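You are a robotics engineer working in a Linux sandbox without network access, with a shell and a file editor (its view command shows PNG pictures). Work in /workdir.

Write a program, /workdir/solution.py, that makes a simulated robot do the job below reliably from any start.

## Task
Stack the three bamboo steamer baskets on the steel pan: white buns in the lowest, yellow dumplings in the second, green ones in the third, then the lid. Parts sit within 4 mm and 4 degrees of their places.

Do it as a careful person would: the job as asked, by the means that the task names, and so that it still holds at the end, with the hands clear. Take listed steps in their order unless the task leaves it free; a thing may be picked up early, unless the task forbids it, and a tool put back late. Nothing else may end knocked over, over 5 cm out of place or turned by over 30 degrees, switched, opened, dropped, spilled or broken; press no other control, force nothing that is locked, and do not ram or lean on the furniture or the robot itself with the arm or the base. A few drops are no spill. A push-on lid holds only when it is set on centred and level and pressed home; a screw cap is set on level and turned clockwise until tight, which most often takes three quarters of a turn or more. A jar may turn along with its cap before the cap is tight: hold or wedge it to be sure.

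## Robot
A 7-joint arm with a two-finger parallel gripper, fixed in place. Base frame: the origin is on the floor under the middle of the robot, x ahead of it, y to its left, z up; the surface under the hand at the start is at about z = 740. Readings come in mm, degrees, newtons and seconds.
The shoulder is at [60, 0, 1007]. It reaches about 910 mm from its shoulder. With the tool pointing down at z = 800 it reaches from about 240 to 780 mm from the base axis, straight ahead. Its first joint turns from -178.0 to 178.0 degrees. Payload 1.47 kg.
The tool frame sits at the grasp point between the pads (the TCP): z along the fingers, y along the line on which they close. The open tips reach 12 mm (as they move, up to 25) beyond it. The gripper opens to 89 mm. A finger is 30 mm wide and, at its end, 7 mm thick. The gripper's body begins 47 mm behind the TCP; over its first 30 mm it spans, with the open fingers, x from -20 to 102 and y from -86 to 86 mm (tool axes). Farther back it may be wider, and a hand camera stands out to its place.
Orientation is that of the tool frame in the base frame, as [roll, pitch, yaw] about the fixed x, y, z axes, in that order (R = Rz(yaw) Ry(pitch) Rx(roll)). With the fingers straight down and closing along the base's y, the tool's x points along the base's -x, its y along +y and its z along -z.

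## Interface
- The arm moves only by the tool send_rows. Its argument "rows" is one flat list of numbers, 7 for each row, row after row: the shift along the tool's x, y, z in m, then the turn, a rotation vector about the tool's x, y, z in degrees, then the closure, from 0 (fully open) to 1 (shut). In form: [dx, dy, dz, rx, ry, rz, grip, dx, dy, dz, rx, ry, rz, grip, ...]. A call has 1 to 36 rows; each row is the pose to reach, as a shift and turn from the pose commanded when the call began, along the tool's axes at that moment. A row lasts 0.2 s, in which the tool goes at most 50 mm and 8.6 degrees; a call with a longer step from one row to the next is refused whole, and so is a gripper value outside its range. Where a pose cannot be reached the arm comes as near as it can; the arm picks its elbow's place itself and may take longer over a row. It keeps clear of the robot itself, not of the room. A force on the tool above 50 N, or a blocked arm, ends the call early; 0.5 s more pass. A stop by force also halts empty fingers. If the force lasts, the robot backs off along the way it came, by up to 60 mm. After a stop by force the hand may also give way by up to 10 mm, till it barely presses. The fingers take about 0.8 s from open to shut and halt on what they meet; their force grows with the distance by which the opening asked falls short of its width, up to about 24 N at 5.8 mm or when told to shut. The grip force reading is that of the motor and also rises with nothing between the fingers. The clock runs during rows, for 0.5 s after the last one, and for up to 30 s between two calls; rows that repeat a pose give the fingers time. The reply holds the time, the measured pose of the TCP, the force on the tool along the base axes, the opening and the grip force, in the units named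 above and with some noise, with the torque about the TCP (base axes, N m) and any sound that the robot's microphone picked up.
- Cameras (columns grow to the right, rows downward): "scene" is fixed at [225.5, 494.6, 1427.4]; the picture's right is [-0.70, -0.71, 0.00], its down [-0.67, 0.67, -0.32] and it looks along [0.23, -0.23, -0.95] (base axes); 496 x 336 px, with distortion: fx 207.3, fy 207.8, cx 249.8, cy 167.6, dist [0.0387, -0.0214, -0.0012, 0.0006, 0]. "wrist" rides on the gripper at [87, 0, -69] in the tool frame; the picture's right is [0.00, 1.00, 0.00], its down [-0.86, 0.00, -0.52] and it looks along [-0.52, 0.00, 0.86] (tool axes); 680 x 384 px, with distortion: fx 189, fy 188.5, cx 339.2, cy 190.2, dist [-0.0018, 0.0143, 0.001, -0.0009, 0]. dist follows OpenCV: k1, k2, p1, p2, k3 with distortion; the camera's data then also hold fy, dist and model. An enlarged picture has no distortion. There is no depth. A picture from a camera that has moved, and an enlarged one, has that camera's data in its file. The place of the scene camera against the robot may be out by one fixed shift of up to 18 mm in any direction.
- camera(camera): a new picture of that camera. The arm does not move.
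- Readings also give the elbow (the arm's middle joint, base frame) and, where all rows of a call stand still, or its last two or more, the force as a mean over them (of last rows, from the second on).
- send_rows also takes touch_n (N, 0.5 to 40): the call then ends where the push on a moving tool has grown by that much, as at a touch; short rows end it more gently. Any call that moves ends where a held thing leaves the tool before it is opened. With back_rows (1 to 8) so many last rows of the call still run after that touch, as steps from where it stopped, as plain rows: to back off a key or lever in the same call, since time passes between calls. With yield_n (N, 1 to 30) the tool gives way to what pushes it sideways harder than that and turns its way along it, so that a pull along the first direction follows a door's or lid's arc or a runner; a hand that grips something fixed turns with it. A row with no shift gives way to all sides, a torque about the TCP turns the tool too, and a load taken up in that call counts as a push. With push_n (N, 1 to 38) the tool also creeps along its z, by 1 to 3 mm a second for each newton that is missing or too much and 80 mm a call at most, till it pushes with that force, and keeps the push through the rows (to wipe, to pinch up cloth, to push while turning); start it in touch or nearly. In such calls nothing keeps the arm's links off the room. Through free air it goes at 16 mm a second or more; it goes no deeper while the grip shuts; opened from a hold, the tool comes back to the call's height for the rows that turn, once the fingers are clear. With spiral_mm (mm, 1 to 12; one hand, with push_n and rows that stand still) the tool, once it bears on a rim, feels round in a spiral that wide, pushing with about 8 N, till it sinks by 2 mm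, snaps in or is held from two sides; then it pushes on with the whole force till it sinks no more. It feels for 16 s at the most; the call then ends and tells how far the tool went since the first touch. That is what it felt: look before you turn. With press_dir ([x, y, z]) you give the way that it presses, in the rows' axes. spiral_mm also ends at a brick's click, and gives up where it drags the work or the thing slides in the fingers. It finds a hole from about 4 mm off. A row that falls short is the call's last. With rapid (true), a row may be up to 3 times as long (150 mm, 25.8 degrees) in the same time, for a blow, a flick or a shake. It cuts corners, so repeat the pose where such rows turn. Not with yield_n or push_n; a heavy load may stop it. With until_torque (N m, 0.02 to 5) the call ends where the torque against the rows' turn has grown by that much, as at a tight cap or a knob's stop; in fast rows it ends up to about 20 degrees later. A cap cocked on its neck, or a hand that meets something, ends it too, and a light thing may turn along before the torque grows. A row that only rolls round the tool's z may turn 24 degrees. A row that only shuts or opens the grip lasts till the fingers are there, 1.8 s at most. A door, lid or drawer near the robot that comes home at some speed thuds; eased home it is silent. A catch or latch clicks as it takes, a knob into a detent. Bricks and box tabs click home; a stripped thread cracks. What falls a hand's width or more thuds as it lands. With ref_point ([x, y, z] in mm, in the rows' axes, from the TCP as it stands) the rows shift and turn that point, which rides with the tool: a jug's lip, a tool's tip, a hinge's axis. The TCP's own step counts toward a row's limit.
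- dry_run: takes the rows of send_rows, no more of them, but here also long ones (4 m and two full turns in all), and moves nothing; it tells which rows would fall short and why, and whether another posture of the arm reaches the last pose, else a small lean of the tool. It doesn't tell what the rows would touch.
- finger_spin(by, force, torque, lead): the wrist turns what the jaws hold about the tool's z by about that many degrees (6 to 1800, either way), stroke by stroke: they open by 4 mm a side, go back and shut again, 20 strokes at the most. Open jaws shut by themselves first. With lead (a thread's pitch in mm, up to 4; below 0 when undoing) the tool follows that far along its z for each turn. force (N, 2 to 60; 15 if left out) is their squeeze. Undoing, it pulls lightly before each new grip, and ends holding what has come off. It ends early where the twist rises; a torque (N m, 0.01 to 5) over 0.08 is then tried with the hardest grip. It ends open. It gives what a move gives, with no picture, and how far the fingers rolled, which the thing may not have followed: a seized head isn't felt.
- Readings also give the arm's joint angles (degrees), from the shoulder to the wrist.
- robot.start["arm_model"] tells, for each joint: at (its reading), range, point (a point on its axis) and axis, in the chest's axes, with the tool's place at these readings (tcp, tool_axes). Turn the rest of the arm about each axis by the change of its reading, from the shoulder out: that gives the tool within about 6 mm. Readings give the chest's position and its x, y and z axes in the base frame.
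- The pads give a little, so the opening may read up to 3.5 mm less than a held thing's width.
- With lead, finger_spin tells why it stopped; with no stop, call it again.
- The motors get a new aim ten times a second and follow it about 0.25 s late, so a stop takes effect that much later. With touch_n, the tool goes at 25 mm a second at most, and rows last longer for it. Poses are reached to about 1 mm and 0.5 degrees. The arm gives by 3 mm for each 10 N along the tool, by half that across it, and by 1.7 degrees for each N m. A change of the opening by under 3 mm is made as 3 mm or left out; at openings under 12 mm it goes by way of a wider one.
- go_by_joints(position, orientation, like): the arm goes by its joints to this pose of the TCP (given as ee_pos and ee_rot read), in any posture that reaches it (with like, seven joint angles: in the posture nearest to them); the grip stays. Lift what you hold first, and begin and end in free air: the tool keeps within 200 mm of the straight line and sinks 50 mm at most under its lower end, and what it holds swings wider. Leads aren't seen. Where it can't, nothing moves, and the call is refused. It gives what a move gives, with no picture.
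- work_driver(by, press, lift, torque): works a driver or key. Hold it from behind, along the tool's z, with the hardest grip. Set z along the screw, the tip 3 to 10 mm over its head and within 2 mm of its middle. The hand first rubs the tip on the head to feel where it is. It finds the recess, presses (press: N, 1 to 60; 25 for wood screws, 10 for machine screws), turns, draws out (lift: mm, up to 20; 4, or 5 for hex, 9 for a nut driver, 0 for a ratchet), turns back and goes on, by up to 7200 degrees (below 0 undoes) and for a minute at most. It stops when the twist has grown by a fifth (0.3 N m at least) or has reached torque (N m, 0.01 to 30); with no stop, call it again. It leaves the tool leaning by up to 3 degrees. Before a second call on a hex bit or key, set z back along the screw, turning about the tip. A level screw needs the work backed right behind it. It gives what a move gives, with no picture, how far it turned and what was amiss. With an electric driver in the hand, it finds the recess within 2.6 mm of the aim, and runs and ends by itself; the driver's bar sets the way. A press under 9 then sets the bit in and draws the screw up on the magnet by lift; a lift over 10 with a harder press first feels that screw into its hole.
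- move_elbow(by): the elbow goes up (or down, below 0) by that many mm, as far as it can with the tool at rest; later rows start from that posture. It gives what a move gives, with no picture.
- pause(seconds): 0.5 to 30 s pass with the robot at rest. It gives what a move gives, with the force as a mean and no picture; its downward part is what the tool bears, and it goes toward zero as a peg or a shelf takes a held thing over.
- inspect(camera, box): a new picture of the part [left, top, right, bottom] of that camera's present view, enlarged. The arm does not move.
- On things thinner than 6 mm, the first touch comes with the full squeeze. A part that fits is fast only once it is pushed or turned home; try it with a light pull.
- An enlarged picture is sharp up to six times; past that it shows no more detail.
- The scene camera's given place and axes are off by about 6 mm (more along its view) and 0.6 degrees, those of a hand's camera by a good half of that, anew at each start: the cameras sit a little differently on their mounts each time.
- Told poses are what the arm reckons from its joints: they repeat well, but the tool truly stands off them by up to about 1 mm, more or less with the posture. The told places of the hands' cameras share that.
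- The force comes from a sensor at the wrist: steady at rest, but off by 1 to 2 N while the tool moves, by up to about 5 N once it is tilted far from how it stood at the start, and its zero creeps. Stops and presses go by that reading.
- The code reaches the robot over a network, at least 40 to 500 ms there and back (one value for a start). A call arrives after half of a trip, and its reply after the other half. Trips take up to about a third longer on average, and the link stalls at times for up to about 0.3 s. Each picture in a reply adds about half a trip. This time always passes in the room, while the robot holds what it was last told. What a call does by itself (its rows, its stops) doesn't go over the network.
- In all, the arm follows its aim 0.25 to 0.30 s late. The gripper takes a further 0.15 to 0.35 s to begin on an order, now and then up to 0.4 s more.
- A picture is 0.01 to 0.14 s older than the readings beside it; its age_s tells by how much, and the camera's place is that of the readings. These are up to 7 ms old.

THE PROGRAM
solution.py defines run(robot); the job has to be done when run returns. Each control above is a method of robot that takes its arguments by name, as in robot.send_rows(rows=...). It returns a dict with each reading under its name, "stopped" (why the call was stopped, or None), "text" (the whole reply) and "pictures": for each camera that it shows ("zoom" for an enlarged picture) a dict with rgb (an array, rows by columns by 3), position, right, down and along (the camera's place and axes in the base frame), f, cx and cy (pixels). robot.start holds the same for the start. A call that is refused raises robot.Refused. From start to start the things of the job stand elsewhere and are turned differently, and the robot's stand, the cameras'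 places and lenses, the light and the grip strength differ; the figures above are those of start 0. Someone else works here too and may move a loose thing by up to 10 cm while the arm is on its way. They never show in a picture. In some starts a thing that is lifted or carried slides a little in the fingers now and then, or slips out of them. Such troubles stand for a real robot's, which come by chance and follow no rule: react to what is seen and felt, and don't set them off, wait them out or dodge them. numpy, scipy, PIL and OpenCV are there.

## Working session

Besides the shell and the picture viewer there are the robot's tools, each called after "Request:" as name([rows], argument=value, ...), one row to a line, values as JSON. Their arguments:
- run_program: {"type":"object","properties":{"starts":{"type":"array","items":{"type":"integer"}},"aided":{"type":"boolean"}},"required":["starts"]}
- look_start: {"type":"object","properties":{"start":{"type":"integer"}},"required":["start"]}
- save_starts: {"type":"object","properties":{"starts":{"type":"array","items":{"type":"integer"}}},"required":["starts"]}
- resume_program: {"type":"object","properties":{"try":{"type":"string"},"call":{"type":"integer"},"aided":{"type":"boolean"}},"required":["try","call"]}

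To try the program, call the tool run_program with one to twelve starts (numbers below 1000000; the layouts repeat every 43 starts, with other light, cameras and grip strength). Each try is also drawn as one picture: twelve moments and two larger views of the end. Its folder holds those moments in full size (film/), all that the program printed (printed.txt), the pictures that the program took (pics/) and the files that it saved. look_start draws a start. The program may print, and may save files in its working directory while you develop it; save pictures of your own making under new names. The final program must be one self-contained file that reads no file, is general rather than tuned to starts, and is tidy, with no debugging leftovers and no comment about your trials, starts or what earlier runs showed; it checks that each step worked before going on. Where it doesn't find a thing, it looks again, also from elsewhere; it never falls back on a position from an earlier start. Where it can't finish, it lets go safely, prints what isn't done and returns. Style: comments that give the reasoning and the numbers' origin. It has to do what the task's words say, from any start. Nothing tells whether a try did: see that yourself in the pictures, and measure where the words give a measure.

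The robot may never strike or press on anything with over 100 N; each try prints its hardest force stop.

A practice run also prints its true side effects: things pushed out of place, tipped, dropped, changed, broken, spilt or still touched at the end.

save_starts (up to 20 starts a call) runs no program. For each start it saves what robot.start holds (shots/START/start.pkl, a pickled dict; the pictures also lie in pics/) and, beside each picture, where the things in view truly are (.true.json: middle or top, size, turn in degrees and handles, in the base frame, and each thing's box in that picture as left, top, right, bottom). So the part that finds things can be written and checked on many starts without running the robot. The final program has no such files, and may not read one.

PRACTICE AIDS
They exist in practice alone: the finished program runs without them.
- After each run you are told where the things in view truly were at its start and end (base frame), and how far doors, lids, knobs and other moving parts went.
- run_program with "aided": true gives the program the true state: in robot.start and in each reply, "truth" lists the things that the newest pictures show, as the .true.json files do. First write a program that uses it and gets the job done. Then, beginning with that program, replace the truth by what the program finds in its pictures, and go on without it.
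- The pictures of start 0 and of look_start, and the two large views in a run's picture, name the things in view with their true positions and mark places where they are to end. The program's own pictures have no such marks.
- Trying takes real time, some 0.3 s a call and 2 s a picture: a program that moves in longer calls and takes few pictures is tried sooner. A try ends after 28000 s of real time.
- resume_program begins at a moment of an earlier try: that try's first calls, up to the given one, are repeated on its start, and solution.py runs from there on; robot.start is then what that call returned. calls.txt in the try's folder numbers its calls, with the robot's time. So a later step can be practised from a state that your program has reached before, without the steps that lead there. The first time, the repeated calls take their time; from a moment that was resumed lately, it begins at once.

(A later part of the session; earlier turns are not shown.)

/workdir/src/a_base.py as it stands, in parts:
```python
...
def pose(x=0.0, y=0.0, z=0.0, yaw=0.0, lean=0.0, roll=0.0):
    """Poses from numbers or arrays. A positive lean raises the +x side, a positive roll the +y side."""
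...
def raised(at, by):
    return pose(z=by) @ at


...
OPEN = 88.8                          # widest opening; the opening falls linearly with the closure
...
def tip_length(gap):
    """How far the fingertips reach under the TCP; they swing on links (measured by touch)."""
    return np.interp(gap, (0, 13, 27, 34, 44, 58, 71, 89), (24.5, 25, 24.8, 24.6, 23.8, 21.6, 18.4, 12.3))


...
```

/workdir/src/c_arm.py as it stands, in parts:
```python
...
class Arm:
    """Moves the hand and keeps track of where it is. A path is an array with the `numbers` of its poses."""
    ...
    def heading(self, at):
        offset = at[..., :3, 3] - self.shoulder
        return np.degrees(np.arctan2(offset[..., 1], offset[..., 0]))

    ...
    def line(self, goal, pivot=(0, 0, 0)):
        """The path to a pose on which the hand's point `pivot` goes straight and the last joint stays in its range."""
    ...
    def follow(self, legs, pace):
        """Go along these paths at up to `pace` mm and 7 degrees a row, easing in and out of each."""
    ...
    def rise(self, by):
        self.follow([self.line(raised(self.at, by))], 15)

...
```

View /workdir/dev/z.png

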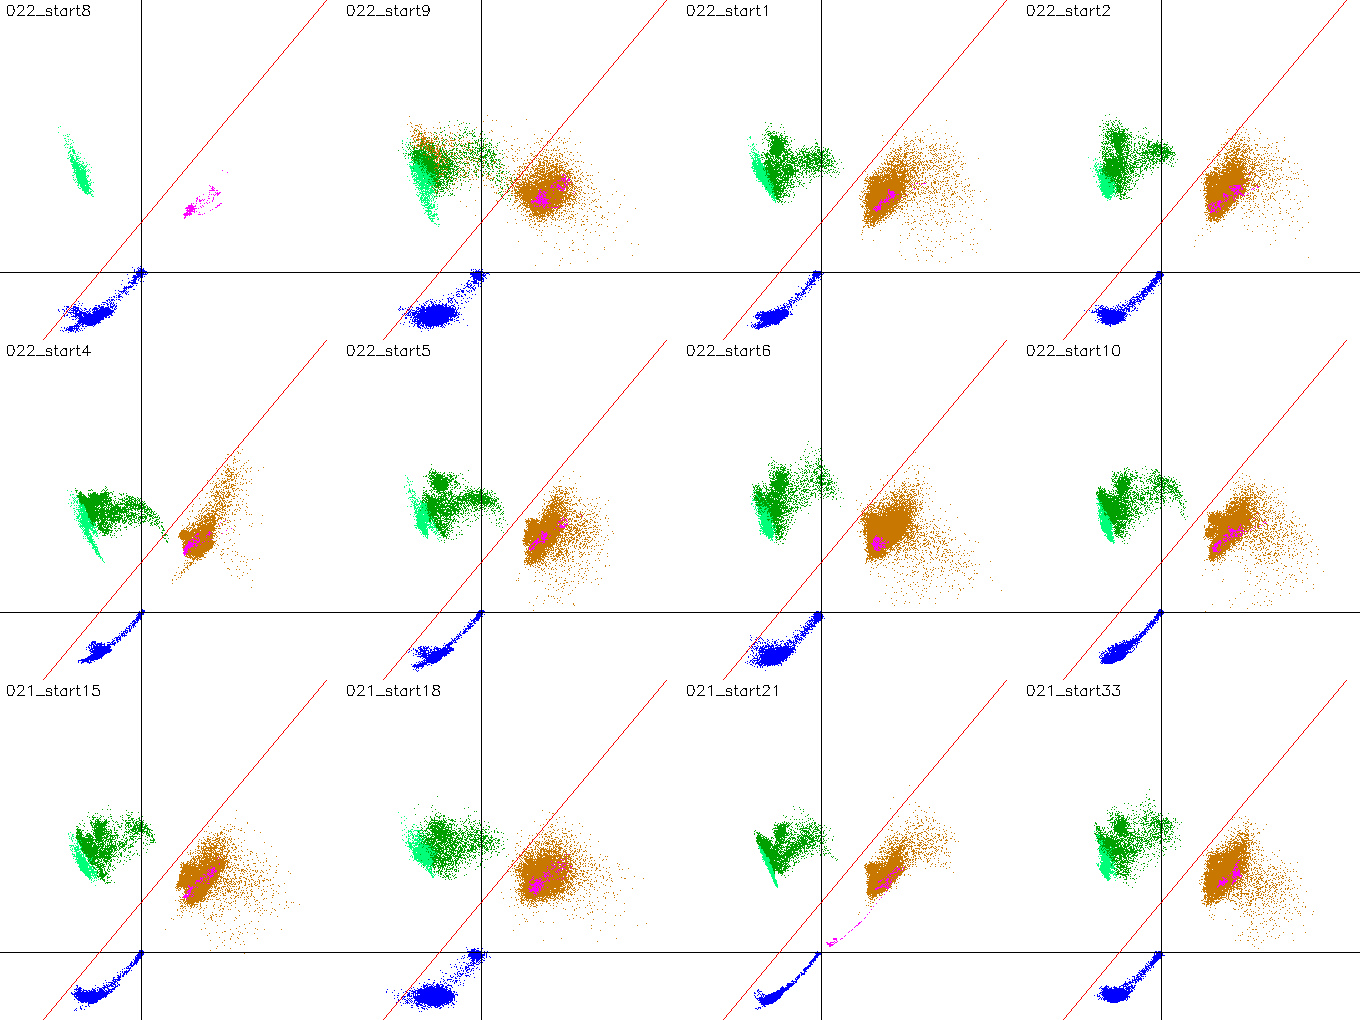

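```bash
cd /workdir; for r in 018 019 020; do echo "## $r"; cat runs/${r}_start0/printed.txt runs/${r}_start0/trace.txt 2>/dev/null | cut -c1-900 | head -24; done
```

```text
## 018
28 269.6 28.9 0.6 stopped in row 1: the held thing left the tool; the commanded pose is now the measured one
dict_keys(['stopped', 'text', 'every row is in reach', 'pictures']) dict_keys(['stopped', 'text', 'taken', 'pictures'])
0.0:None/None 0.0:None/None 0.0:None/None 0.0:None/None 0.0:None/None 0.0:None/None 0.0:None/None 0.0:None/None 0.0:None/None 0.0:None/None 0.0:None/None 0.0:None/None 0.0:None/None 0.0:None/None
## 019
28 1.5 27.2 5.5 None
   4.5 27.2 5.0
30 1.4 30.3 1.5 None
   4.5 30.3 0.8
31 1.5 26.5 11.4 None
   4.7 31.6 0.5
1.0
## 020
still 1.5s +0.2 +0.2 | 1.8s +0.1 +0.1 | 1.6s -0.1 -0.1 | 1.6s -0.2 -0.2 | 1.5s -0.3 -0.3 | 1.5s +0.2 +0.2 | 1.5s +0.1 +0.1 | 1.5s -0.0 -0.0 | 1.8s -0.1 -0.1 | 1.6s -0.3 -0.3 | 1.8s -0.4 -0.4 | 1.7s -0.5 -0.5 | 1.6s -0.7 -0.7 | 1.8s +0.6 +0.6 | 1.5s +0.5 +0.5 | 1.5s +0.4 +0.4 | 1.6s +0.2 +0.2 | 1.6s +0.1 +0.1 | 1.7s -0.0 -0.0 | 1.6s -0.2 -0.2 | 1.7s +0.4 +0.4 | 1.5s +0.3 +0.3 | 1.6s +0.1 +0.1 | 1.6s +0.0 +0.0
move 1.4s +0.2 +0.2 | 1.5s +0.1 +0.1 | 1.4s -0.1 -0.1 | 1.5s -0.2 -0.2 | 1.5s -0.3 -0.3 | 1.5s +0.2 +0.2 | 1.5s +0.1 +0.1 | 1.5s -0.0 -0.0 | 1.7s -0.1 -0.1 | 1.4s -0.3 -0.3 | 1.4s -0.4 -0.4 | 1.5s -0.5 -0.5 | 1.4s -0.7 -0.7 | 1.6s +0.6 +0.6 | 1.4s +0.5 +0.5 | 1.5s +0.4 +0.4 | 1.5s +0.2 +0.2 | 1.5s +0.1 +0.1 | 1.4s -0.0 -0.0 | 1.5s -0.2 -0.2 | 1.5s -0.3 -0.3 | 1.5s +0.3 +0.3 | 1.4s +0.1 +0.1 | 1.5s +0.0 +0.0
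```

```bash
cd /workdir; cat > dev/e9.py <<'EOF'

def run(robot):
    arm=Arm(robot); rng=np.random.default_rng(int(abs(robot.start['ee_pos'][0]*10)))
    def go(at): arm.follow([arm.line(at)],35)
    go(pose(250,450,1000,65,20)); T=robot.camera(camera='wrist')['truth']; out=[]
    def rows(gs): return [float(x) for g in gs for x in (0,0,0,0,0,0,1-g/OPEN)]
    for t in sorted([t for t in T if 'open' in t['name']],key=lambda t:np.hypot(t['centre'][0]-60,t['centre'][1]))[:2]:
        P=np.array(t['centre'],float); h=arm.heading(pose(*P))
        hand=pose(P[0],P[1],744+8,h)@pose(z=tip_length(30)); arm.asked_gap=43
        arm.follow([arm.line(raised(arm.at,40))],30); arm.follow([arm.line(raised(hand,40))],35); arm.follow([arm.line(hand)],10)
        for k in range(36):
            how=('direct','two','ramp')[k%3]; hold=round(rng.uniform(29.2,31.2),1); after=('pause','rows')[(k//3)%2]
            r=robot.send_rows(rows=rows([43]*2))
            if how=='two': r=robot.send_rows(rows=rows([hold+4.5]*2))
            t0=r['time_s']; line=[how,after,hold,'from %.1f:'%r['finger_gap']]
            def note(r): line.append('%.1fs %s%.1f/%.1f'%(r['time_s']-t0,'!'*bool(r['stopped']),r['finger_gap'],r['grasp_force']))
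            note(robot.send_rows(rows=rows(np.r_[np.linspace(41,hold,8)] if how=='ramp' else [hold])))
            for i in range(3): note(robot.pause(seconds=.5) if after=='pause' else robot.send_rows(rows=rows([hold])))
            out.append(' '.join(map(str,line)))
        robot.send_rows(rows=rows([43]*2)); arm.note(robot.pause(seconds=.5))
    arm.rise(80)
    open('trace.txt','w').write('\n'.join(out)+'\n')
EOF
cat src/a_base.py src/b_vision.py src/c_arm.py dev/e9.py > solution.py
```

```text
(no output)
```

Request:
run_program(starts=[5,8], aided=true)

```text
start 5: the program ran to its end; ended at 482 s after 397 calls; force stops 0; side effects: none; picture: runs/023_start5/film.png
truly, at the start (base frame, mm): steel steamer pan middle [419.0, 383.0, 767.0], turned -7.0 degrees; bamboo basket middle [422.0, 139.0, 768.0], turned -45.0 degrees; pork bun middle [216.0, 635.0, 759.0], turned -53.0 degrees; pork bun middle [307.0, 551.0, 759.0], turned -41.0 degrees; pork bun middle [232.0, 562.0, 759.0], turned -29.0 degrees; bamboo basket middle [556.0, 252.0, 768.0], turned -20.0 degrees; open dumpling middle [162.0, 576.0, 760.0], turned -53.0 degrees; open dumpling middle [253.0, 492.0, 760.0], turned -41.0 degrees; open dumpling middle [116.0, 530.0, 760.0], turned -29.0 degrees; open dumpling middle [182.0, 507.0, 760.0], turned -17.0 degrees; bamboo basket middle [625.0, 29.0, 768.0], turned 135.0 degrees; crescent dumpling middle [196.0, 441.0, 758.0], turned -53.0 degrees; crescent dumpling middle [83.0, 466.0, 758.0], turned -41.0 degrees; crescent dumpling middle [143.0, 405.0, 758.0], turned -29.0 degrees; woven steamer lid middle [259.0, 292.0, 766.0], turned 136.0 degrees; red gift box right inner wall middle [-11.0, 626.0, 741.0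], turned to 0.0 degrees (shut 90.0, open 0.0)
truly, at the end (base frame, mm): steel steamer pan middle [419.0, 383.0, 767.0], turned -7.0 degrees; bamboo basket middle [422.0, 139.0, 768.0], turned -45.0 degrees; pork bun middle [216.0, 635.0, 759.0], turned -53.0 degrees; pork bun middle [307.0, 551.0, 759.0], turned -41.0 degrees; pork bun middle [232.0, 562.0, 759.0], turned -29.0 degrees; bamboo basket middle [556.0, 252.0, 768.0], turned -20.0 degrees; open dumpling middle [162.0, 576.0, 760.0], turned -53.0 degrees; open dumpling middle [254.0, 492.0, 760.0], turned -37.0 degrees; open dumpling middle [116.0, 530.0, 760.0], turned -29.0 degrees; open dumpling middle [183.0, 508.0, 760.0], turned -19.0 degrees; bamboo basket middle [625.0, 29.0, 768.0], turned 135.0 degrees; crescent dumpling middle [196.0, 441.0, 758.0], turned -53.0 degrees; crescent dumpling middle [83.0, 466.0, 758.0], turned -41.0 degrees; crescent dumpling middle [143.0, 405.0, 758.0], turned -29.0 degrees; woven steamer lid middle [259.0, 292.0, 766.0], turned 136.0 degrees; blue dim sum tray middle [190.0, 516.0, 746.0], turned -43.0 degrees
truly, parts that move: red gift box right inner wall turns from 90 (shut) to 0 (open) degrees: 0 at the start, 0 to 0 on the way, 0 at the end

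start 8: the program ran to its end; ended at 533 s after 397 calls; force stops 0; side effects: none; picture: runs/023_start8/film.png
truly, at the start (base frame, mm): steel steamer pan middle [419.0, 383.0, 767.0], turned -7.0 degrees; bamboo basket middle [422.0, 139.0, 768.0], turned -45.0 degrees; pork bun middle [225.0, 597.0, 759.0], turned -53.0 degrees; pork bun middle [315.0, 512.0, 759.0], turned -41.0 degrees; pork bun middle [241.0, 523.0, 759.0], turned -29.0 degrees; bamboo basket middle [556.0, 252.0, 768.0], turned -20.0 degrees; open dumpling middle [170.0, 539.0, 760.0], turned -53.0 degrees; open dumpling middle [260.0, 454.0, 760.0], turned -41.0 degrees; open dumpling middle [124.0, 493.0, 760.0], turned -29.0 degrees; open dumpling middle [190.0, 469.0, 760.0], turned -17.0 degrees; bamboo basket middle [604.0, 82.0, 768.0], turned 3.0 degrees; crescent dumpling middle [203.0, 403.0, 758.0], turned -53.0 degrees; crescent dumpling middle [91.0, 430.0, 758.0], turned -41.0 degrees; crescent dumpling middle [150.0, 368.0, 758.0], turned -29.0 degrees; woven steamer lid middle [274.0, 264.0, 766.0], turned 126.0 degrees; blue dim sum tray middle [198.0, 478.0, 746.0], turned -43.0 degrees
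truly, at the end (base frame, mm): steel steamer pan middle [419.0, 383.0, 767.0], turned -7.0 degrees; bamboo basket middle [422.0, 139.0, 768.0], turned -45.0 degrees; pork bun middle [225.0, 597.0, 759.0], turned -53.0 degrees; pork bun middle [315.0, 512.0, 759.0], turned -41.0 degrees; pork bun middle [241.0, 523.0, 759.0], turned -29.0 degrees; bamboo basket middle [556.0, 252.0, 768.0], turned -20.0 degrees; open dumpling middle [170.0, 539.0, 760.0], turned -53.0 degrees; open dumpling middle [260.0, 454.0, 760.0], turned -38.0 degrees; open dumpling middle [124.0, 493.0, 760.0], turned -29.0 degrees; open dumpling middle [191.0, 469.0, 760.0], turned -18.0 degrees; bamboo basket middle [604.0, 82.0, 768.0], turned 3.0 degrees; crescent dumpling middle [203.0, 403.0, 758.0], turned -53.0 degrees; crescent dumpling middle [91.0, 430.0, 758.0], turned -41.0 degrees; crescent dumpling middle [150.0, 368.0, 758.0], turned -29.0 degrees; woven steamer lid middle [274.0, 264.0, 766.0], turned 126.0 degrees; blue dim sum tray middle [198.0, 478.0, 746.0], turned -43.0 degrees
```

```bash
cd /workdir; for s in 5 8; do echo "# $s"; sort -k3,3n runs/023_start$s/trace.txt | sed 's/ from /|/; s/direct/d/; s/pause/P/; s/rows/R/; s/s / /g' ; done
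```

```text
# 5
two P 29.2|33.6: 1.2 28.7/2.0 2.2 28.7/1.9 3.3 28.7/1.6 4.4 28.7/1.6
d P 29.3|43.5: 1.2 29.9/1.0 2.3 29.3/8.3 3.3 29.6/1.7 4.4 29.6/1.0
ramp P 29.3|43.5: 3.2 28.7/1.2 4.3 28.7/0.5 5.3 28.7/1.0 6.4 28.7/1.2
d P 29.4|42.9: 1.9 !29.3/0.1 2.9 29.6/0.9 4.0 29.6/0.5 5.1 29.6/0.4
d P 29.4|43.2: 1.2 29.9/1.8 2.3 29.9/1.6 3.3 29.9/1.7 4.4 29.9/1.8
ramp P 29.4|42.9: 2.4 29.6/1.5 3.4 29.6/1.7 4.5 29.6/0.8 5.5 29.6/1.2
ramp P 29.4|43.2: 2.2 29.6/1.5 3.3 29.6/0.8 4.3 29.6/0.6 5.4 29.6/0.5
ramp P 29.4|43.2: 2.4 29.3/0.9 3.4 29.3/1.4 4.5 29.3/1.5 5.6 29.3/1.7
two R 29.4|33.6: 1.0 29.9/0.7 1.8 29.9/1.2 2.6 29.9/0.8 3.4 29.9/0.9
d P 29.5|43.2: 1.4 29.3/0.4 2.4 29.3/0.6 3.5 29.3/1.1 4.6 29.3/0.8
ramp R 29.5|43.2: 2.4 29.6/1.2 3.3 29.6/1.6 4.1 29.6/2.0 4.9 29.6/1.4
two P 29.5|34.5: 1.0 29.6/0.8 2.0 29.6/0.4 3.1 29.6/0.7 4.2 29.6/1.0
two P 29.5|34.5: 1.2 29.6/0.4 2.2 29.6/0.5 3.3 29.6/0.5 4.4 29.6/0.8
d R 29.6|43.2: 1.2 29.9/1.3 2.0 29.9/0.5 2.8 29.9/1.1 3.6 29.9/1.7
ramp P 29.6|42.9: 2.2 29.9/1.6 3.3 29.9/1.6 4.4 29.9/1.3 5.5 29.9/1.8
ramp P 29.6|42.9: 3.3 29.3/1.1 4.4 29.3/0.6 5.4 29.3/1.0 6.5 29.3/1.2
ramp R 29.6|42.3: 3.1 29.9/1.3 3.9 29.9/0.9 4.7 29.9/0.8 5.5 29.9/0.7
two R 29.6|33.9: 1.2 29.9/0.9 2.0 29.9/0.4 2.8 29.9/0.6 3.6 29.9/0.3
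two R 29.6|33.9: 2.0 !29.6/0.0 2.8 29.6/0.4 3.6 29.6/0.2 4.4 29.6/0.4
d P 29.7|43.2: 1.2 30.4/0.3 2.3 30.4/0.7 3.3 30.4/1.0 4.4 30.4/0.5
d P 29.7|43.2: 1.2 30.4/0.5 2.2 30.4/1.1 3.3 30.4/0.8 4.4 30.4/0.8
d R 29.7|43.2: 1.2 29.9/1.2 2.0 29.6/0.9 2.8 29.6/1.3 3.6 29.6/0.4
ramp P 29.7|43.5: 2.2 31.3/0.1 3.3 31.3/0.1 4.3 31.3/0.0 5.4 31.3/0.0
ramp R 29.7|42.9: 2.4 29.9/0.5 3.2 29.9/0.6 4.0 29.9/1.0 4.9 29.9/0.8
ramp R 29.7|42.9: 2.8 29.3/1.4 3.6 29.3/1.1 4.4 29.3/0.5 5.2 29.3/0.5
ramp R 29.7|42.9: 3.0 29.3/0.4 3.8 29.3/1.0 4.6 29.3/1.1 5.4 29.3/0.3
two P 29.7|33.9: 1.2 30.4/1.0 2.3 29.9/0.6 3.3 30.4/1.3 4.4 30.4/1.6
d P 29.8|42.9: 1.2 30.7/1.0 2.3 30.4/1.3 3.3 30.4/1.6 4.4 30.4/1.2
d R 29.8|42.9: 1.4 30.4/0.3 2.2 30.4/0.6 3.0 30.4/0.4 3.8 30.4/1.2
d R 29.8|43.5: 1.2 29.6/0.6 2.0 29.6/0.6 2.9 29.9/0.9 3.7 29.9/0.2
ramp P 29.8|42.9: 3.2 29.9/0.9 4.3 29.9/0.9 5.3 29.9/0.5 6.4 29.9/0.3
two R 29.8|33.9: 1.0 30.4/0.0 1.8 30.4/0.6 2.6 30.4/0.6 3.4 30.4/0.1
d R 29.9|42.3: 1.3 29.9/0.5 2.2 29.9/0.4 3.0 29.9/0.5 3.8 29.9/0.6
ramp R 29.9|43.2: 2.2 30.4/0.7 3.0 30.4/0.5 3.8 30.4/0.2 4.8 30.4/0.2
two R 29.9|34.8: 1.2 29.9/0.8 2.0 29.9/1.4 2.8 29.9/0.8 3.6 29.9/1.1
d R 30.1|42.9: 1.2 30.4/1.1 2.0 30.4/1.0 2.8 30.4/0.7 3.6 30.4/1.0
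two P 30.1|34.5: 1.2 27.5/15.0 2.3 29.9/0.0 3.3 30.4/0.6 4.4 30.4/1.0
two P 30.1|34.5: 1.2 30.4/0.0 2.3 30.4/0.2 3.3 30.4/0.3 4.4 30.4/0.1
two R 30.1|33.9: 1.2 30.7/0.9 2.0 30.7/0.6 2.8 30.7/0.8 3.6 30.7/0.7
d P 30.2|42.9: 1.2 30.4/0.8 2.3 30.4/1.1 3.4 30.4/0.5 4.4 30.4/0.2
two R 30.2|34.8: 1.0 30.7/0.0 1.8 30.7/0.1 2.6 30.7/0.1 3.4 30.7/0.2
d R 30.3|42.9: 1.2 30.7/0.1 2.0 30.7/0.1 2.8 30.7/0.0 3.6 30.7/0.0
ramp P 30.3|43.2: 2.2 30.4/0.3 3.2 30.4/0.9 4.3 30.4/0.3 5.3 30.4/1.2
two P 30.3|34.5: 1.0 30.4/0.0 2.1 30.4/0.1 3.1 30.4/0.1 4.2 30.4/0.1
two R 30.3|34.8: 1.0 30.7/0.0 1.8 30.7/0.0 2.6 30.7/0.1 3.4 30.7/0.1
d P 30.4|42.9: 1.2 27.3/16.0 2.2 30.7/0.0 3.3 30.7/0.1 4.4 30.7/0.9
ramp P 30.4|43.2: 2.2 31.9/0.2 3.2 31.9/0.1 4.3 31.9/0.1 5.3 31.9/0.0
ramp R 30.4|42.9: 2.4 31.6/0.0 3.2 31.6/0.0 4.0 31.6/0.1 4.8 31.6/0.1
two P 30.4|35.1: 1.2 30.4/0.3 2.2 30.4/0.8 3.3 30.4/0.3 4.4 30.4/0.3
two R 30.5|34.8: 1.0 30.7/0.1 1.8 30.7/0.0 2.6 30.7/0.1 3.4 30.7/0.0
two R 30.5|35.1: 1.2 30.4/0.3 2.0 30.4/0.7 2.8 30.4/0.0 3.6 30.4/0.1
ramp P 30.6|42.3: 2.2 30.7/1.0 3.3 30.7/0.6 4.3 30.7/0.8 5.4 30.7/0.3
ramp R 30.6|42.9: 2.4 31.3/0.1 3.2 31.3/0.1 4.0 31.3/0.0 4.8 31.3/0.1
d P 30.7|43.2: 1.2 30.4/0.1 2.3 30.4/0.1 3.4 30.4/0.0 4.4 30.4/0.0
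d R 30.7|42.9: 1.2 31.3/0.7 2.8 31.3/0.4 3.6 31.3/0.3 4.4 31.3/0.5
ramp P 30.7|43.2: 2.2 30.7/0.1 3.2 30.7/0.0 4.3 30.7/0.9 5.4 30.7/0.5
ramp R 30.7|43.2: 2.2 30.7/0.0 3.0 30.7/0.1 3.8 30.7/0.1 4.6 30.7/0.0
two P 30.7|35.1: 1.2 28.1/14.9 2.3 31.6/0.2 3.3 31.3/0.6 4.4 31.3/0.4
two P 30.7|35.7: 1.3 30.7/0.2 2.3 30.7/0.3 3.4 30.7/0.4 4.4 30.7/0.6
ramp R 30.8|43.2: 2.2 31.6/1.1 3.0 31.6/0.8 3.8 31.6/1.0 4.6 31.6/0.7
two R 30.8|35.7: 1.6 31.3/0.7 2.4 31.3/0.8 3.2 31.3/0.5 4.0 31.3/0.6
d P 30.9|43.2: 1.8 31.3/0.0 2.8 31.3/0.0 3.9 31.3/0.1 5.0 31.3/0.1
d R 30.9|42.9: 1.0 30.7/0.1 1.8 30.7/0.2 2.6 30.7/0.1 3.4 30.7/0.0
d R 30.9|43.5: 1.2 30.4/0.3 2.0 30.4/0.5 2.8 30.4/0.1 3.6 30.4/0.2
two R 30.9|35.1: 1.0 31.6/0.5 1.8 31.6/0.9 2.6 31.6/0.5 3.4 31.6/0.4
d R 31.0|42.9: 1.2 30.7/0.0 2.0 30.7/0.1 2.8 30.7/0.1 3.6 30.7/0.1
ramp R 31.0|42.9: 2.4 32.8/0.1 3.2 32.8/0.1 4.0 32.8/0.0 4.8 32.8/0.1
two P 31.0|35.1: 1.2 31.3/0.0 2.2 31.3/0.0 3.3 31.3/0.1 4.4 31.3/0.1
d P 31.1|43.2: 1.4 31.6/0.9 2.4 31.6/0.4 3.5 31.6/0.4 4.5 31.6/0.2
d R 31.1|43.2: 1.2 31.3/0.0 2.0 31.3/0.1 2.8 31.3/0.0 3.6 31.3/0.2
ramp R 31.1|43.2: 2.4 31.3/0.1 3.2 31.3/0.2 4.0 31.3/0.1 4.8 31.3/0.0
two P 31.2|35.1: 1.0 31.6/0.1 2.1 31.6/0.7 3.2 31.6/0.5 4.2 31.6/0.3
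# 8
d P 29.2|43.2: 1.4 29.9/1.3 2.6 29.9/1.5 3.7 29.9/1.8 5.0 29.9/1.5
d R 29.2|42.3: 1.4 28.1/12.6 2.3 !29.3/0.0 3.3 29.6/0.1 4.2 29.6/0.8
two R 29.2|33.1: 1.2 29.6/0.6 2.1 29.6/0.1 3.0 29.6/0.4 3.9 29.6/0.4
two R 29.2|33.1: 1.4 29.6/0.4 2.3 29.6/0.1 3.3 29.6/0.7 4.2 29.6/0.6
ramp P 29.3|42.9: 2.3 29.3/0.9 3.6 29.3/0.8 4.8 29.6/1.1 6.0 29.3/0.8
ramp R 29.3|42.9: 3.2 24.4/12.3 3.9 !29.6/0.1 4.9 29.9/0.9 5.8 29.9/0.8
two R 29.3|33.1: 1.1 29.6/1.3 2.1 29.6/0.7 3.0 29.6/0.6 3.9 29.6/0.7
d P 29.4|42.9: 1.3 29.3/0.7 2.5 29.3/0.6 3.7 29.3/0.5 4.9 29.3/0.5
d R 29.4|42.9: 1.3 29.9/0.2 2.3 29.9/0.4 3.2 29.9/0.6 4.2 29.9/0.8
two P 29.4|34.5: 1.3 29.6/1.3 2.5 29.6/1.3 3.7 29.6/1.1 5.0 29.6/0.7
two R 29.4|33.6: 1.1 29.6/0.3 2.1 29.6/0.3 3.0 29.6/0.2 3.9 29.6/0.4
two R 29.4|33.6: 1.1 29.9/0.4 2.1 29.9/0.7 3.0 29.9/0.7 3.9 29.9/0.3
ramp P 29.5|42.3: 2.6 29.9/0.9 3.8 29.9/0.4 5.0 29.9/0.2 6.2 29.9/0.4
ramp P 29.5|43.2: 2.3 29.6/0.8 3.5 29.6/0.5 4.7 29.6/1.5 5.9 29.6/0.6
two P 29.5|34.5: 1.1 29.6/0.8 2.3 29.6/0.3 3.6 29.6/0.4 4.8 29.6/0.7
two P 29.5|34.5: 1.2 29.9/0.7 2.4 29.9/0.3 3.6 29.9/1.2 4.8 29.9/0.5
ramp P 29.6|42.9: 2.3 29.6/0.4 3.5 29.6/0.7 4.7 29.6/0.8 5.9 29.6/0.4
ramp R 29.6|42.9: 3.3 29.3/0.8 4.2 29.3/0.7 5.2 29.3/0.5 6.2 29.3/0.8
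ramp R 29.6|43.2: 2.3 29.6/0.2 3.2 29.6/0.3 4.2 29.6/0.4 5.1 29.6/0.5
two P 29.6|34.5: 1.3 29.9/0.7 2.5 29.9/0.3 3.7 29.9/0.7 4.9 29.9/0.4
d P 29.7|43.2: 1.6 29.9/0.8 2.8 29.6/0.8 4.0 29.6/0.7 5.2 29.6/0.7
ramp P 29.7|42.9: 3.3 29.9/0.5 4.5 29.9/0.9 5.7 29.9/0.5 7.1 29.9/0.5
ramp P 29.7|43.2: 2.4 29.6/1.1 3.6 29.6/0.3 4.8 29.6/0.6 5.9 29.6/0.6
two R 29.7|33.9: 1.1 30.4/0.6 2.0 30.4/0.7 3.0 30.4/0.7 3.9 30.4/0.4
d R 29.8|43.2: 1.5 29.9/1.8 2.5 29.9/1.5 3.5 29.9/1.4 4.4 29.9/1.7
ramp P 29.8|42.3: 2.6 31.6/0.2 3.7 31.6/0.1 4.9 31.6/0.0 6.1 31.6/0.0
ramp R 29.8|42.9: 2.4 30.4/0.8 3.3 30.4/0.2 4.3 30.4/0.8 5.2 30.4/0.5
two R 29.8|34.5: 1.2 29.9/0.1 2.2 29.9/1.3 3.1 29.9/0.7 4.0 29.9/0.7
two R 29.8|34.8: 1.5 29.9/0.4 2.5 29.9/0.3 3.4 29.9/0.5 4.3 29.9/0.3
d P 29.9|43.2: 1.3 30.4/0.0 2.5 30.4/0.2 3.7 30.4/0.1 4.9 30.4/0.1
d R 29.9|42.3: 1.3 29.9/0.0 2.3 29.9/1.1 3.2 29.6/0.7 4.2 29.9/0.8
ramp R 29.9|42.9: 3.3 29.9/0.9 4.4 29.9/0.6 5.3 29.9/0.7 6.3 29.9/0.9
two P 29.9|33.9: 1.2 30.4/0.0 2.4 30.4/0.3 3.6 30.4/0.4 4.8 30.4/0.1
ramp P 30.0|43.5: 2.8 31.6/0.0 4.0 31.6/0.0 5.2 31.6/0.0 6.3 31.6/0.1
ramp R 30.0|42.9: 2.4 29.9/0.4 3.3 29.9/0.9 4.2 29.9/0.5 5.1 29.9/0.9
two P 30.0|34.8: 1.1 30.4/1.1 2.3 29.9/0.8 3.5 29.9/0.3 4.7 29.9/0.6
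ramp P 30.1|43.2: 2.4 31.6/0.1 3.6 31.6/0.0 4.8 31.6/0.1 5.9 31.6/0.1
d P 30.2|43.2: 1.3 30.4/1.3 2.5 30.4/0.2 3.7 30.4/0.6 4.9 30.4/0.1
d R 30.2|42.3: 1.3 30.4/0.1 2.3 30.4/0.1 3.2 30.4/0.1 4.1 30.4/0.3
d R 30.3|43.2: 1.3 30.4/0.4 2.2 30.4/0.0 3.1 30.4/0.3 4.0 30.4/0.3
d R 30.3|43.5: 1.3 30.4/0.1 2.4 30.4/0.0 3.3 30.4/0.1 4.3 30.4/0.0
ramp R 30.3|42.3: 2.3 31.6/0.2 3.2 31.6/0.0 4.2 31.6/0.2 5.1 31.6/0.0
ramp R 30.3|42.9: 2.5 31.6/0.1 3.4 31.6/0.1 4.3 31.6/0.0 5.3 31.6/0.1
two P 30.3|34.5: 1.1 30.4/0.0 2.3 30.4/0.0 3.5 30.4/0.1 4.8 30.4/0.1
two R 30.3|34.8: 2.3 !40.3/0.0 3.8 !30.4/0.0 4.7 30.7/0.9 5.6 30.7/1.0
d P 30.4|42.9: 1.4 30.7/0.0 2.6 30.7/0.1 3.8 30.7/0.1 5.0 30.7/0.1
d P 30.5|42.3: 1.3 30.4/0.1 2.5 30.4/0.1 3.7 30.4/0.1 4.9 30.4/0.0
d R 30.5|43.2: 1.5 30.4/0.1 2.5 30.4/0.2 3.4 30.4/0.1 4.4 30.4/0.0
ramp R 30.5|43.5: 2.3 30.4/0.5 3.2 30.4/0.4 4.2 30.4/0.0 5.1 30.4/0.2
two R 30.5|35.1: 1.1 30.4/0.6 2.0 30.4/1.2 3.0 30.4/0.9 3.9 30.4/0.7
d R 30.6|42.9: 1.3 30.7/0.0 2.2 30.7/0.1 3.2 30.7/0.0 4.1 30.7/0.0
ramp P 30.6|42.9: 2.8 30.7/0.1 4.0 30.7/0.1 5.2 30.7/0.1 6.4 30.7/0.1
d P 30.7|42.3: 1.3 30.4/0.1 2.8 30.4/0.0 4.0 30.4/0.0 5.2 30.4/0.0
d P 30.7|43.5: 1.3 30.4/0.1 2.5 30.4/0.0 3.7 30.4/0.2 4.9 30.4/0.0
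two P 30.7|35.7: 1.1 30.7/0.0 2.3 30.7/0.0 3.5 30.7/0.1 4.7 30.7/0.1
d P 30.8|43.2: 2.2 !31.3/0.0 3.4 31.3/0.7 4.6 31.3/0.3 5.8 31.3/0.6
d P 30.8|43.5: 1.7 30.4/0.2 2.9 30.4/0.1 4.2 30.4/0.0 5.4 30.4/0.1
d R 30.8|43.2: 1.4 30.4/0.0 2.3 30.4/0.0 3.2 30.4/0.4 4.1 30.4/0.2
d R 30.8|43.5: 1.3 30.4/0.1 2.2 30.4/0.1 3.2 30.4/0.0 4.1 30.4/0.1
ramp R 30.8|42.3: 2.8 30.4/0.1 3.7 30.4/0.2 4.6 30.4/0.1 5.5 30.4/0.1
ramp R 30.8|42.9: 2.7 32.5/0.1 3.6 32.5/0.0 4.5 32.5/0.1 5.5 32.5/0.1
two P 30.8|35.1: 1.8 30.4/0.1 3.0 30.4/0.0 4.2 30.4/0.2 5.3 30.4/0.0
two P 30.8|35.7: 1.2 30.7/0.1 2.4 30.7/0.0 3.7 30.7/0.0 4.9 30.7/0.0
d P 31.0|42.9: 1.4 30.7/0.0 2.6 30.7/0.0 3.7 30.7/0.1 4.9 30.7/0.0
ramp P 31.0|43.2: 2.3 31.3/0.6 3.5 31.6/0.9 4.7 31.6/0.7 5.9 31.6/0.7
ramp R 31.0|43.2: 2.5 31.3/0.0 3.5 31.3/0.0 4.4 31.3/0.1 5.3 31.3/0.0
d R 31.1|43.2: 1.3 31.3/0.1 2.3 31.3/0.1 3.3 31.3/0.2 4.3 31.3/0.1
two P 31.1|35.7: 1.3 31.3/0.1 2.5 31.3/1.0 3.7 31.3/0.2 5.0 31.3/0.5
two P 31.1|35.7: 1.4 31.6/0.0 2.6 31.6/0.2 3.8 31.6/0.0 5.0 31.6/0.0
two R 31.1|35.7: 1.1 30.7/0.1 2.0 30.7/0.1 2.9 30.7/0.0 3.8 30.7/0.0
two R 31.1|35.7: 1.2 31.6/0.1 2.1 31.6/0.0 3.1 31.6/0.1 4.0 31.6/0.0
ramp P 31.2|43.5: 2.6 31.6/0.0 3.8 31.6/0.1 5.0 31.6/0.1 6.2 31.6/0.1
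```

```bash
cd /workdir && cat dev/mk.sh && cat src/a_base.py
```

```text
#!/bin/sh
cd /workdir; cat src/a_base.py src/b_vision.py src/c_arm.py src/d_plan.py src/e_job.py > solution.py
[ "$1" = final ] || cat dev/dbg.py >> solution.py
python3 -c "import ast;ast.parse(open('solution.py').read())" && wc -l solution.py
"""Build the dim sum steamer: pan, basket, buns, basket, yellow dumplings, basket, green dumplings, lid.

Everything is found with the wrist camera, which is first calibrated on the spot. Each thing is
looked at again right before it is gripped and after it is set down, and is gripped anew if it
does not sit as the leaflet draws it. Lengths are in mm and angles in degrees.

A pose is a 4x4 matrix with z up. A thing's origin is the middle of its foot. The hand's origin
is the TCP, with x towards the wrist camera and y along the line on which the fingers close.
"""
from dataclasses import dataclass

import cv2
import numpy as np
from scipy.ndimage import gaussian_filter1d
from scipy.optimize import least_squares
from scipy.spatial import ConvexHull
from scipy.spatial.transform import Rotation


class Trouble(Exception):
    """The job cannot be finished."""


    """A step did not work out: look again and repeat it."""


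# ---------------------------------------------------------------- geometry

def pose(x=0.0, y=0.0, z=0.0, yaw=0.0, lean=0.0, roll=0.0):
    """Poses from numbers or arrays. A positive lean raises the +x side, a positive roll the +y side."""
    x, y, z, yaw, lean, roll = np.broadcast_arrays(x, y, z, yaw, lean, roll)
    angles = np.stack([yaw, -lean, roll], -1).reshape(-1, 3)
    out = np.zeros(x.shape + (4, 4))
    out[..., :3, :3] = Rotation.from_euler("ZYX", angles, degrees=True).as_matrix().reshape(x.shape + (3, 3))
    out[..., 3] = np.stack([x, y, z, np.ones(x.shape)], -1)
    return out


def numbers(at):
    """x, y, z, yaw, lean and roll of one pose."""
    yaw, pitch, roll = Rotation.from_matrix(at[:3, :3]).as_euler("ZYX", degrees=True)
    return np.array([*at[:3, 3], yaw, -pitch, roll])


def moved(at, points):
    """Points of a pose's own frame in the base frame (for many poses: one set for each)."""
    return points @ np.swapaxes(at[..., :3, :3], -1, -2) + at[..., None, :3, 3]


def raised(at, by):
    return pose(z=by) @ at


def yaw_of(at):
    return np.degrees(np.arctan2(at[..., 1, 0], at[..., 0, 0]))


def tilt_of(at):
    return np.degrees(np.arccos(np.clip(at[..., 2, 2], -1, 1)))


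def apart(a, b):
    """Level distance between two poses."""
    return np.linalg.norm(a[..., :2, 3] - b[..., :2, 3], axis=-1)


def wrap(angle, period=360):
    return (angle + period / 2) % period - period / 2


def unit(angle):
    """Level unit vectors at these headings."""
    a = np.radians(angle)
    return np.stack([np.cos(a), np.sin(a), np.zeros_like(a)], -1)


def every(*choices):
    """All combinations of the choices, as one flat array for each."""
    return [grid.ravel() for grid in np.meshgrid(*choices, indexing="ij")]


# ---------------------------------------------------------------- the things

@dataclass(frozen=True, eq=False)
class Kind:
    name: str
    count: int
    radius: float
    height: float
    solids: tuple        # upright shapes that bound it; see `solid`
    period: float = 0    # the turn after which it looks the same; 0 if it is round
    rings: tuple = ()    # (radius, height) of the circular edges that show from above
    width: float = 0     # between the pads, not squeezed
    hold: float = 0      # the opening asked for to hold it
    slack: tuple = ()    # how much wider the fingers may open to pass over it, the roomiest first
    tips: float = 0      # the fingertips' height over its foot when it is gripped
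    places: tuple = (0,)  # headings of its places on the stack, from the pan's x axis
    spread: float = 0    # their distance from the stack's axis


def solid(radius, top, a=0j, b=0j, hollow=-99):
    """All that is lower than `top` and between `hollow` and `radius` from the line a-b (x + iy)."""
    return a, b, hollow, radius, top


# Sizes are measured on the things. The places are read off the leaflet's drawings: the pan's handles
# lie along its y axis, and so do the baskets' slats. Food dents at 7 N; its holds give about 2 N.
# A green dumpling is widest at its foot and has to be gripped there. A yellow one is gripped high, so
# that the thick part of the fingers passes over its neighbours.
PAN = Kind("pan", 1, 79, 54, (solid(79, 54), solid(13, 42, -12 + 95j, 12 + 95j), solid(13, 42, -12 - 95j, 12 - 95j)),
           180, ((78.4, 54), (64.9, 54), (62.8, 52)))
BASKET = Kind("basket", 3, 69, 57, (solid(69.5, 57, hollow=62),),
              180, ((69.3, 57), (64.2, 57), (62.6, 55)), width=8, slack=(22,), tips=29)
LID = Kind("lid", 1, 69, 53, (solid(69.5, 30), solid(13, 53)),
           180, ((69.2, 24.5), (64.2, 24.5)), width=26, slack=(20,), tips=33)
BUN = Kind("white bun", 3, 22, 31, (solid(22.3, 18), solid(18, 25), solid(10, 31)),
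           width=44, hold=39.5, slack=(10, 5), tips=3.5, places=(-90, 30, 150), spread=32)
YELLOW = Kind("yellow dumpling", 4, 16.5, 32, (solid(16.5, 27), solid(8, 32)), 0, ((13, 27), (3.4, 31.3)),
              width=33, hold=30, slack=(10, 5), tips=11, places=(-67.5, 22.5, 112.5, 202.5), spread=32)
GREEN = Kind("green dumpling", 3, 26, 28, (solid(14, 14, -5, 5), solid(9, 14, -17, 17), solid(6, 28, -15, 15)), 360,
             width=28, hold=24.5, slack=(10, 4), tips=2.3, places=(-90, 30, 150), spread=33.5)
CORNERS = (98 + 143j, -98 + 143j, -98 - 143j, 98 - 143j)
TRAY = Kind("tray", 1, 176, 12, tuple(solid(2, 12, CORNERS[i - 1], CORNERS[i]) for i in range(4)), 180)
FOODS = (BUN, YELLOW, GREEN)

COUNTER = 740            # the counter's height, as the job gives it
NEST = 8                 # a basket's or the lid's foot sinks this far into what is under it
STACK_HEIGHT = 246       # from the counter to the top of the lid's knob
BASKET_FLOOR = 11        # top of the slats over the foot
WALL_MIDDLE = 65.3       # radius at which flat pads meet a basket's wall
DOT_HEIGHT = 31.3        # middle of the red dot on a yellow dumpling
TRAY_HALF = (100, 145)   # half the tray's width and length
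TRAY_FLOOR = 4


@dataclass(eq=False)
class Thing:
    kind: Kind
    at: np.ndarray

    def solids(self):
        rows = np.array(self.kind.solids, complex)
        rows[:, :2] = rows[:, :2] * np.exp(1j * np.radians(yaw_of(self.at))) + complex(*self.at[:2, 3])
        rows[:, 4] += self.at[2, 3] + self.kind.radius * np.sin(np.radians(tilt_of(self.at)))
        return rows


def envelope(kind):
    """Points of a round cage that holds a thing: its lower edge first, then its upper edge."""
    ring = unit(np.arange(0, 360, 15)) * kind.radius
    return np.vstack([ring, ring + (0, 0, kind.rings[0][1] if kind is LID else kind.height)])


def distances(points, solids):
    """For each point and each solid: how far beside it and how far over it the point is (below 0 within)."""
    a, b = solids[:, 0], solids[:, 1]
    hollow, radius, top = solids[:, 2:].real.T
    offset = (points[..., 0] + 1j * points[..., 1])[..., None] - a
    share = np.clip((offset * np.conj(b - a)).real / (np.abs(b - a) ** 2 + 1e-9), 0, 1)
    distance = np.abs(offset - share * (b - a))
    return np.maximum(distance - radius, hollow - distance), points[..., 2, None] - top


def bun_body():
    """Points on a bun: a dome, widest 9 mm over its flat foot."""
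    around, rise = every(np.arange(0, 360, 10), np.radians(np.arange(-30, 90, 10)))
    radius = 22.3 * np.cos(rise) ** np.where(rise > 0, 0.85, 1)
    return unit(around) * radius[:, None] + np.outer(9 + np.where(rise > 0, 19, 18) * np.sin(rise), (0, 0, 1))


def green_body():
    """Points on a green dumpling: long along x, bulging towards -y, with a crest on top."""
    along = np.sin(np.linspace(-np.pi / 2, np.pi / 2, 25))
    full = np.maximum(1 - along ** 2, 0)
    x, middle, half, crest = 25.2 * along, 3.5 - 3.9 * full, 14 * full ** 0.46, 23.7 * full ** 0.41
    layers = [(side * wide, z) for side in (-1, 1) for wide, z in ((0.85, 0), (1, 5.1), (0.94, 5.1 + 0.24 * crest))]
    return np.vstack([np.c_[x, middle + wide * half, z + 0 * x] for wide, z in layers + [(0, 5.1 + crest)]])


BODIES = {BUN: bun_body(), GREEN: green_body()}


# ---------------------------------------------------------------- the hand's shape

OPEN = 88.8                          # widest opening; the opening falls linearly with the closure
TOOL = np.diag([1.0, -1, -1, 1])     # turns the hand's frame into the robot's tool frame, and back


def tip_length(gap):
    """How far the fingertips reach under the TCP; they swing on links (measured by touch)."""
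    return np.interp(gap, (0, 13, 27, 34, 44, 58, 71, 89), (24.5, 25, 24.8, 24.6, 23.8, 21.6, 18.4, 12.3))


def finger_boxes(gap):
    """Both fingers as boxes (low corner, high corner); they thicken in steps from the tip up."""
    tip, steps = -tip_length(gap), ((7, 0, 17), (10.5, 17, 40), (15.5, 40, 55), (28, 55, 70), (42, 70, 85))
    return [((-15, side * gap / 2, tip + low), (15, side * (gap / 2 + thick), tip + high))
            for side in (-1, 1) for thick, low, high in steps]


# The gripper's body, the camera, the box opposite the camera and the wrist.
BODY_BOXES = [((-25, -55, 47), (25, 55, 70)), ((25, -22, 47), (105, 22, 70)),
              ((-70, -22, 65), (-25, 22, 70)), ((-50, -55, 100), (50, 55, 160))]


def undersides(boxes, step):
    """Points on the boxes' lower faces, which is where the hand would meet things that stand on the counter."""
    def spaced(a, b):
        return np.linspace(a, b, int(np.ceil(abs(b - a) / step)) + 1)
    return np.vstack([np.column_stack(every(spaced(low[0], high[0]), spaced(low[1], high[1]), [low[2]]))
                      for low, high in boxes])


def hand_points(gap):
    """Points of the slim ends of the fingers, and points of the bulk above them."""
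    boxes = finger_boxes(gap)
    slim = [box for box in boxes if box[0][2] + tip_length(gap) < 50]
    return undersides(slim, 7.5), undersides([box for box in boxes if box not in slim] + BODY_BOXES, 22)
```

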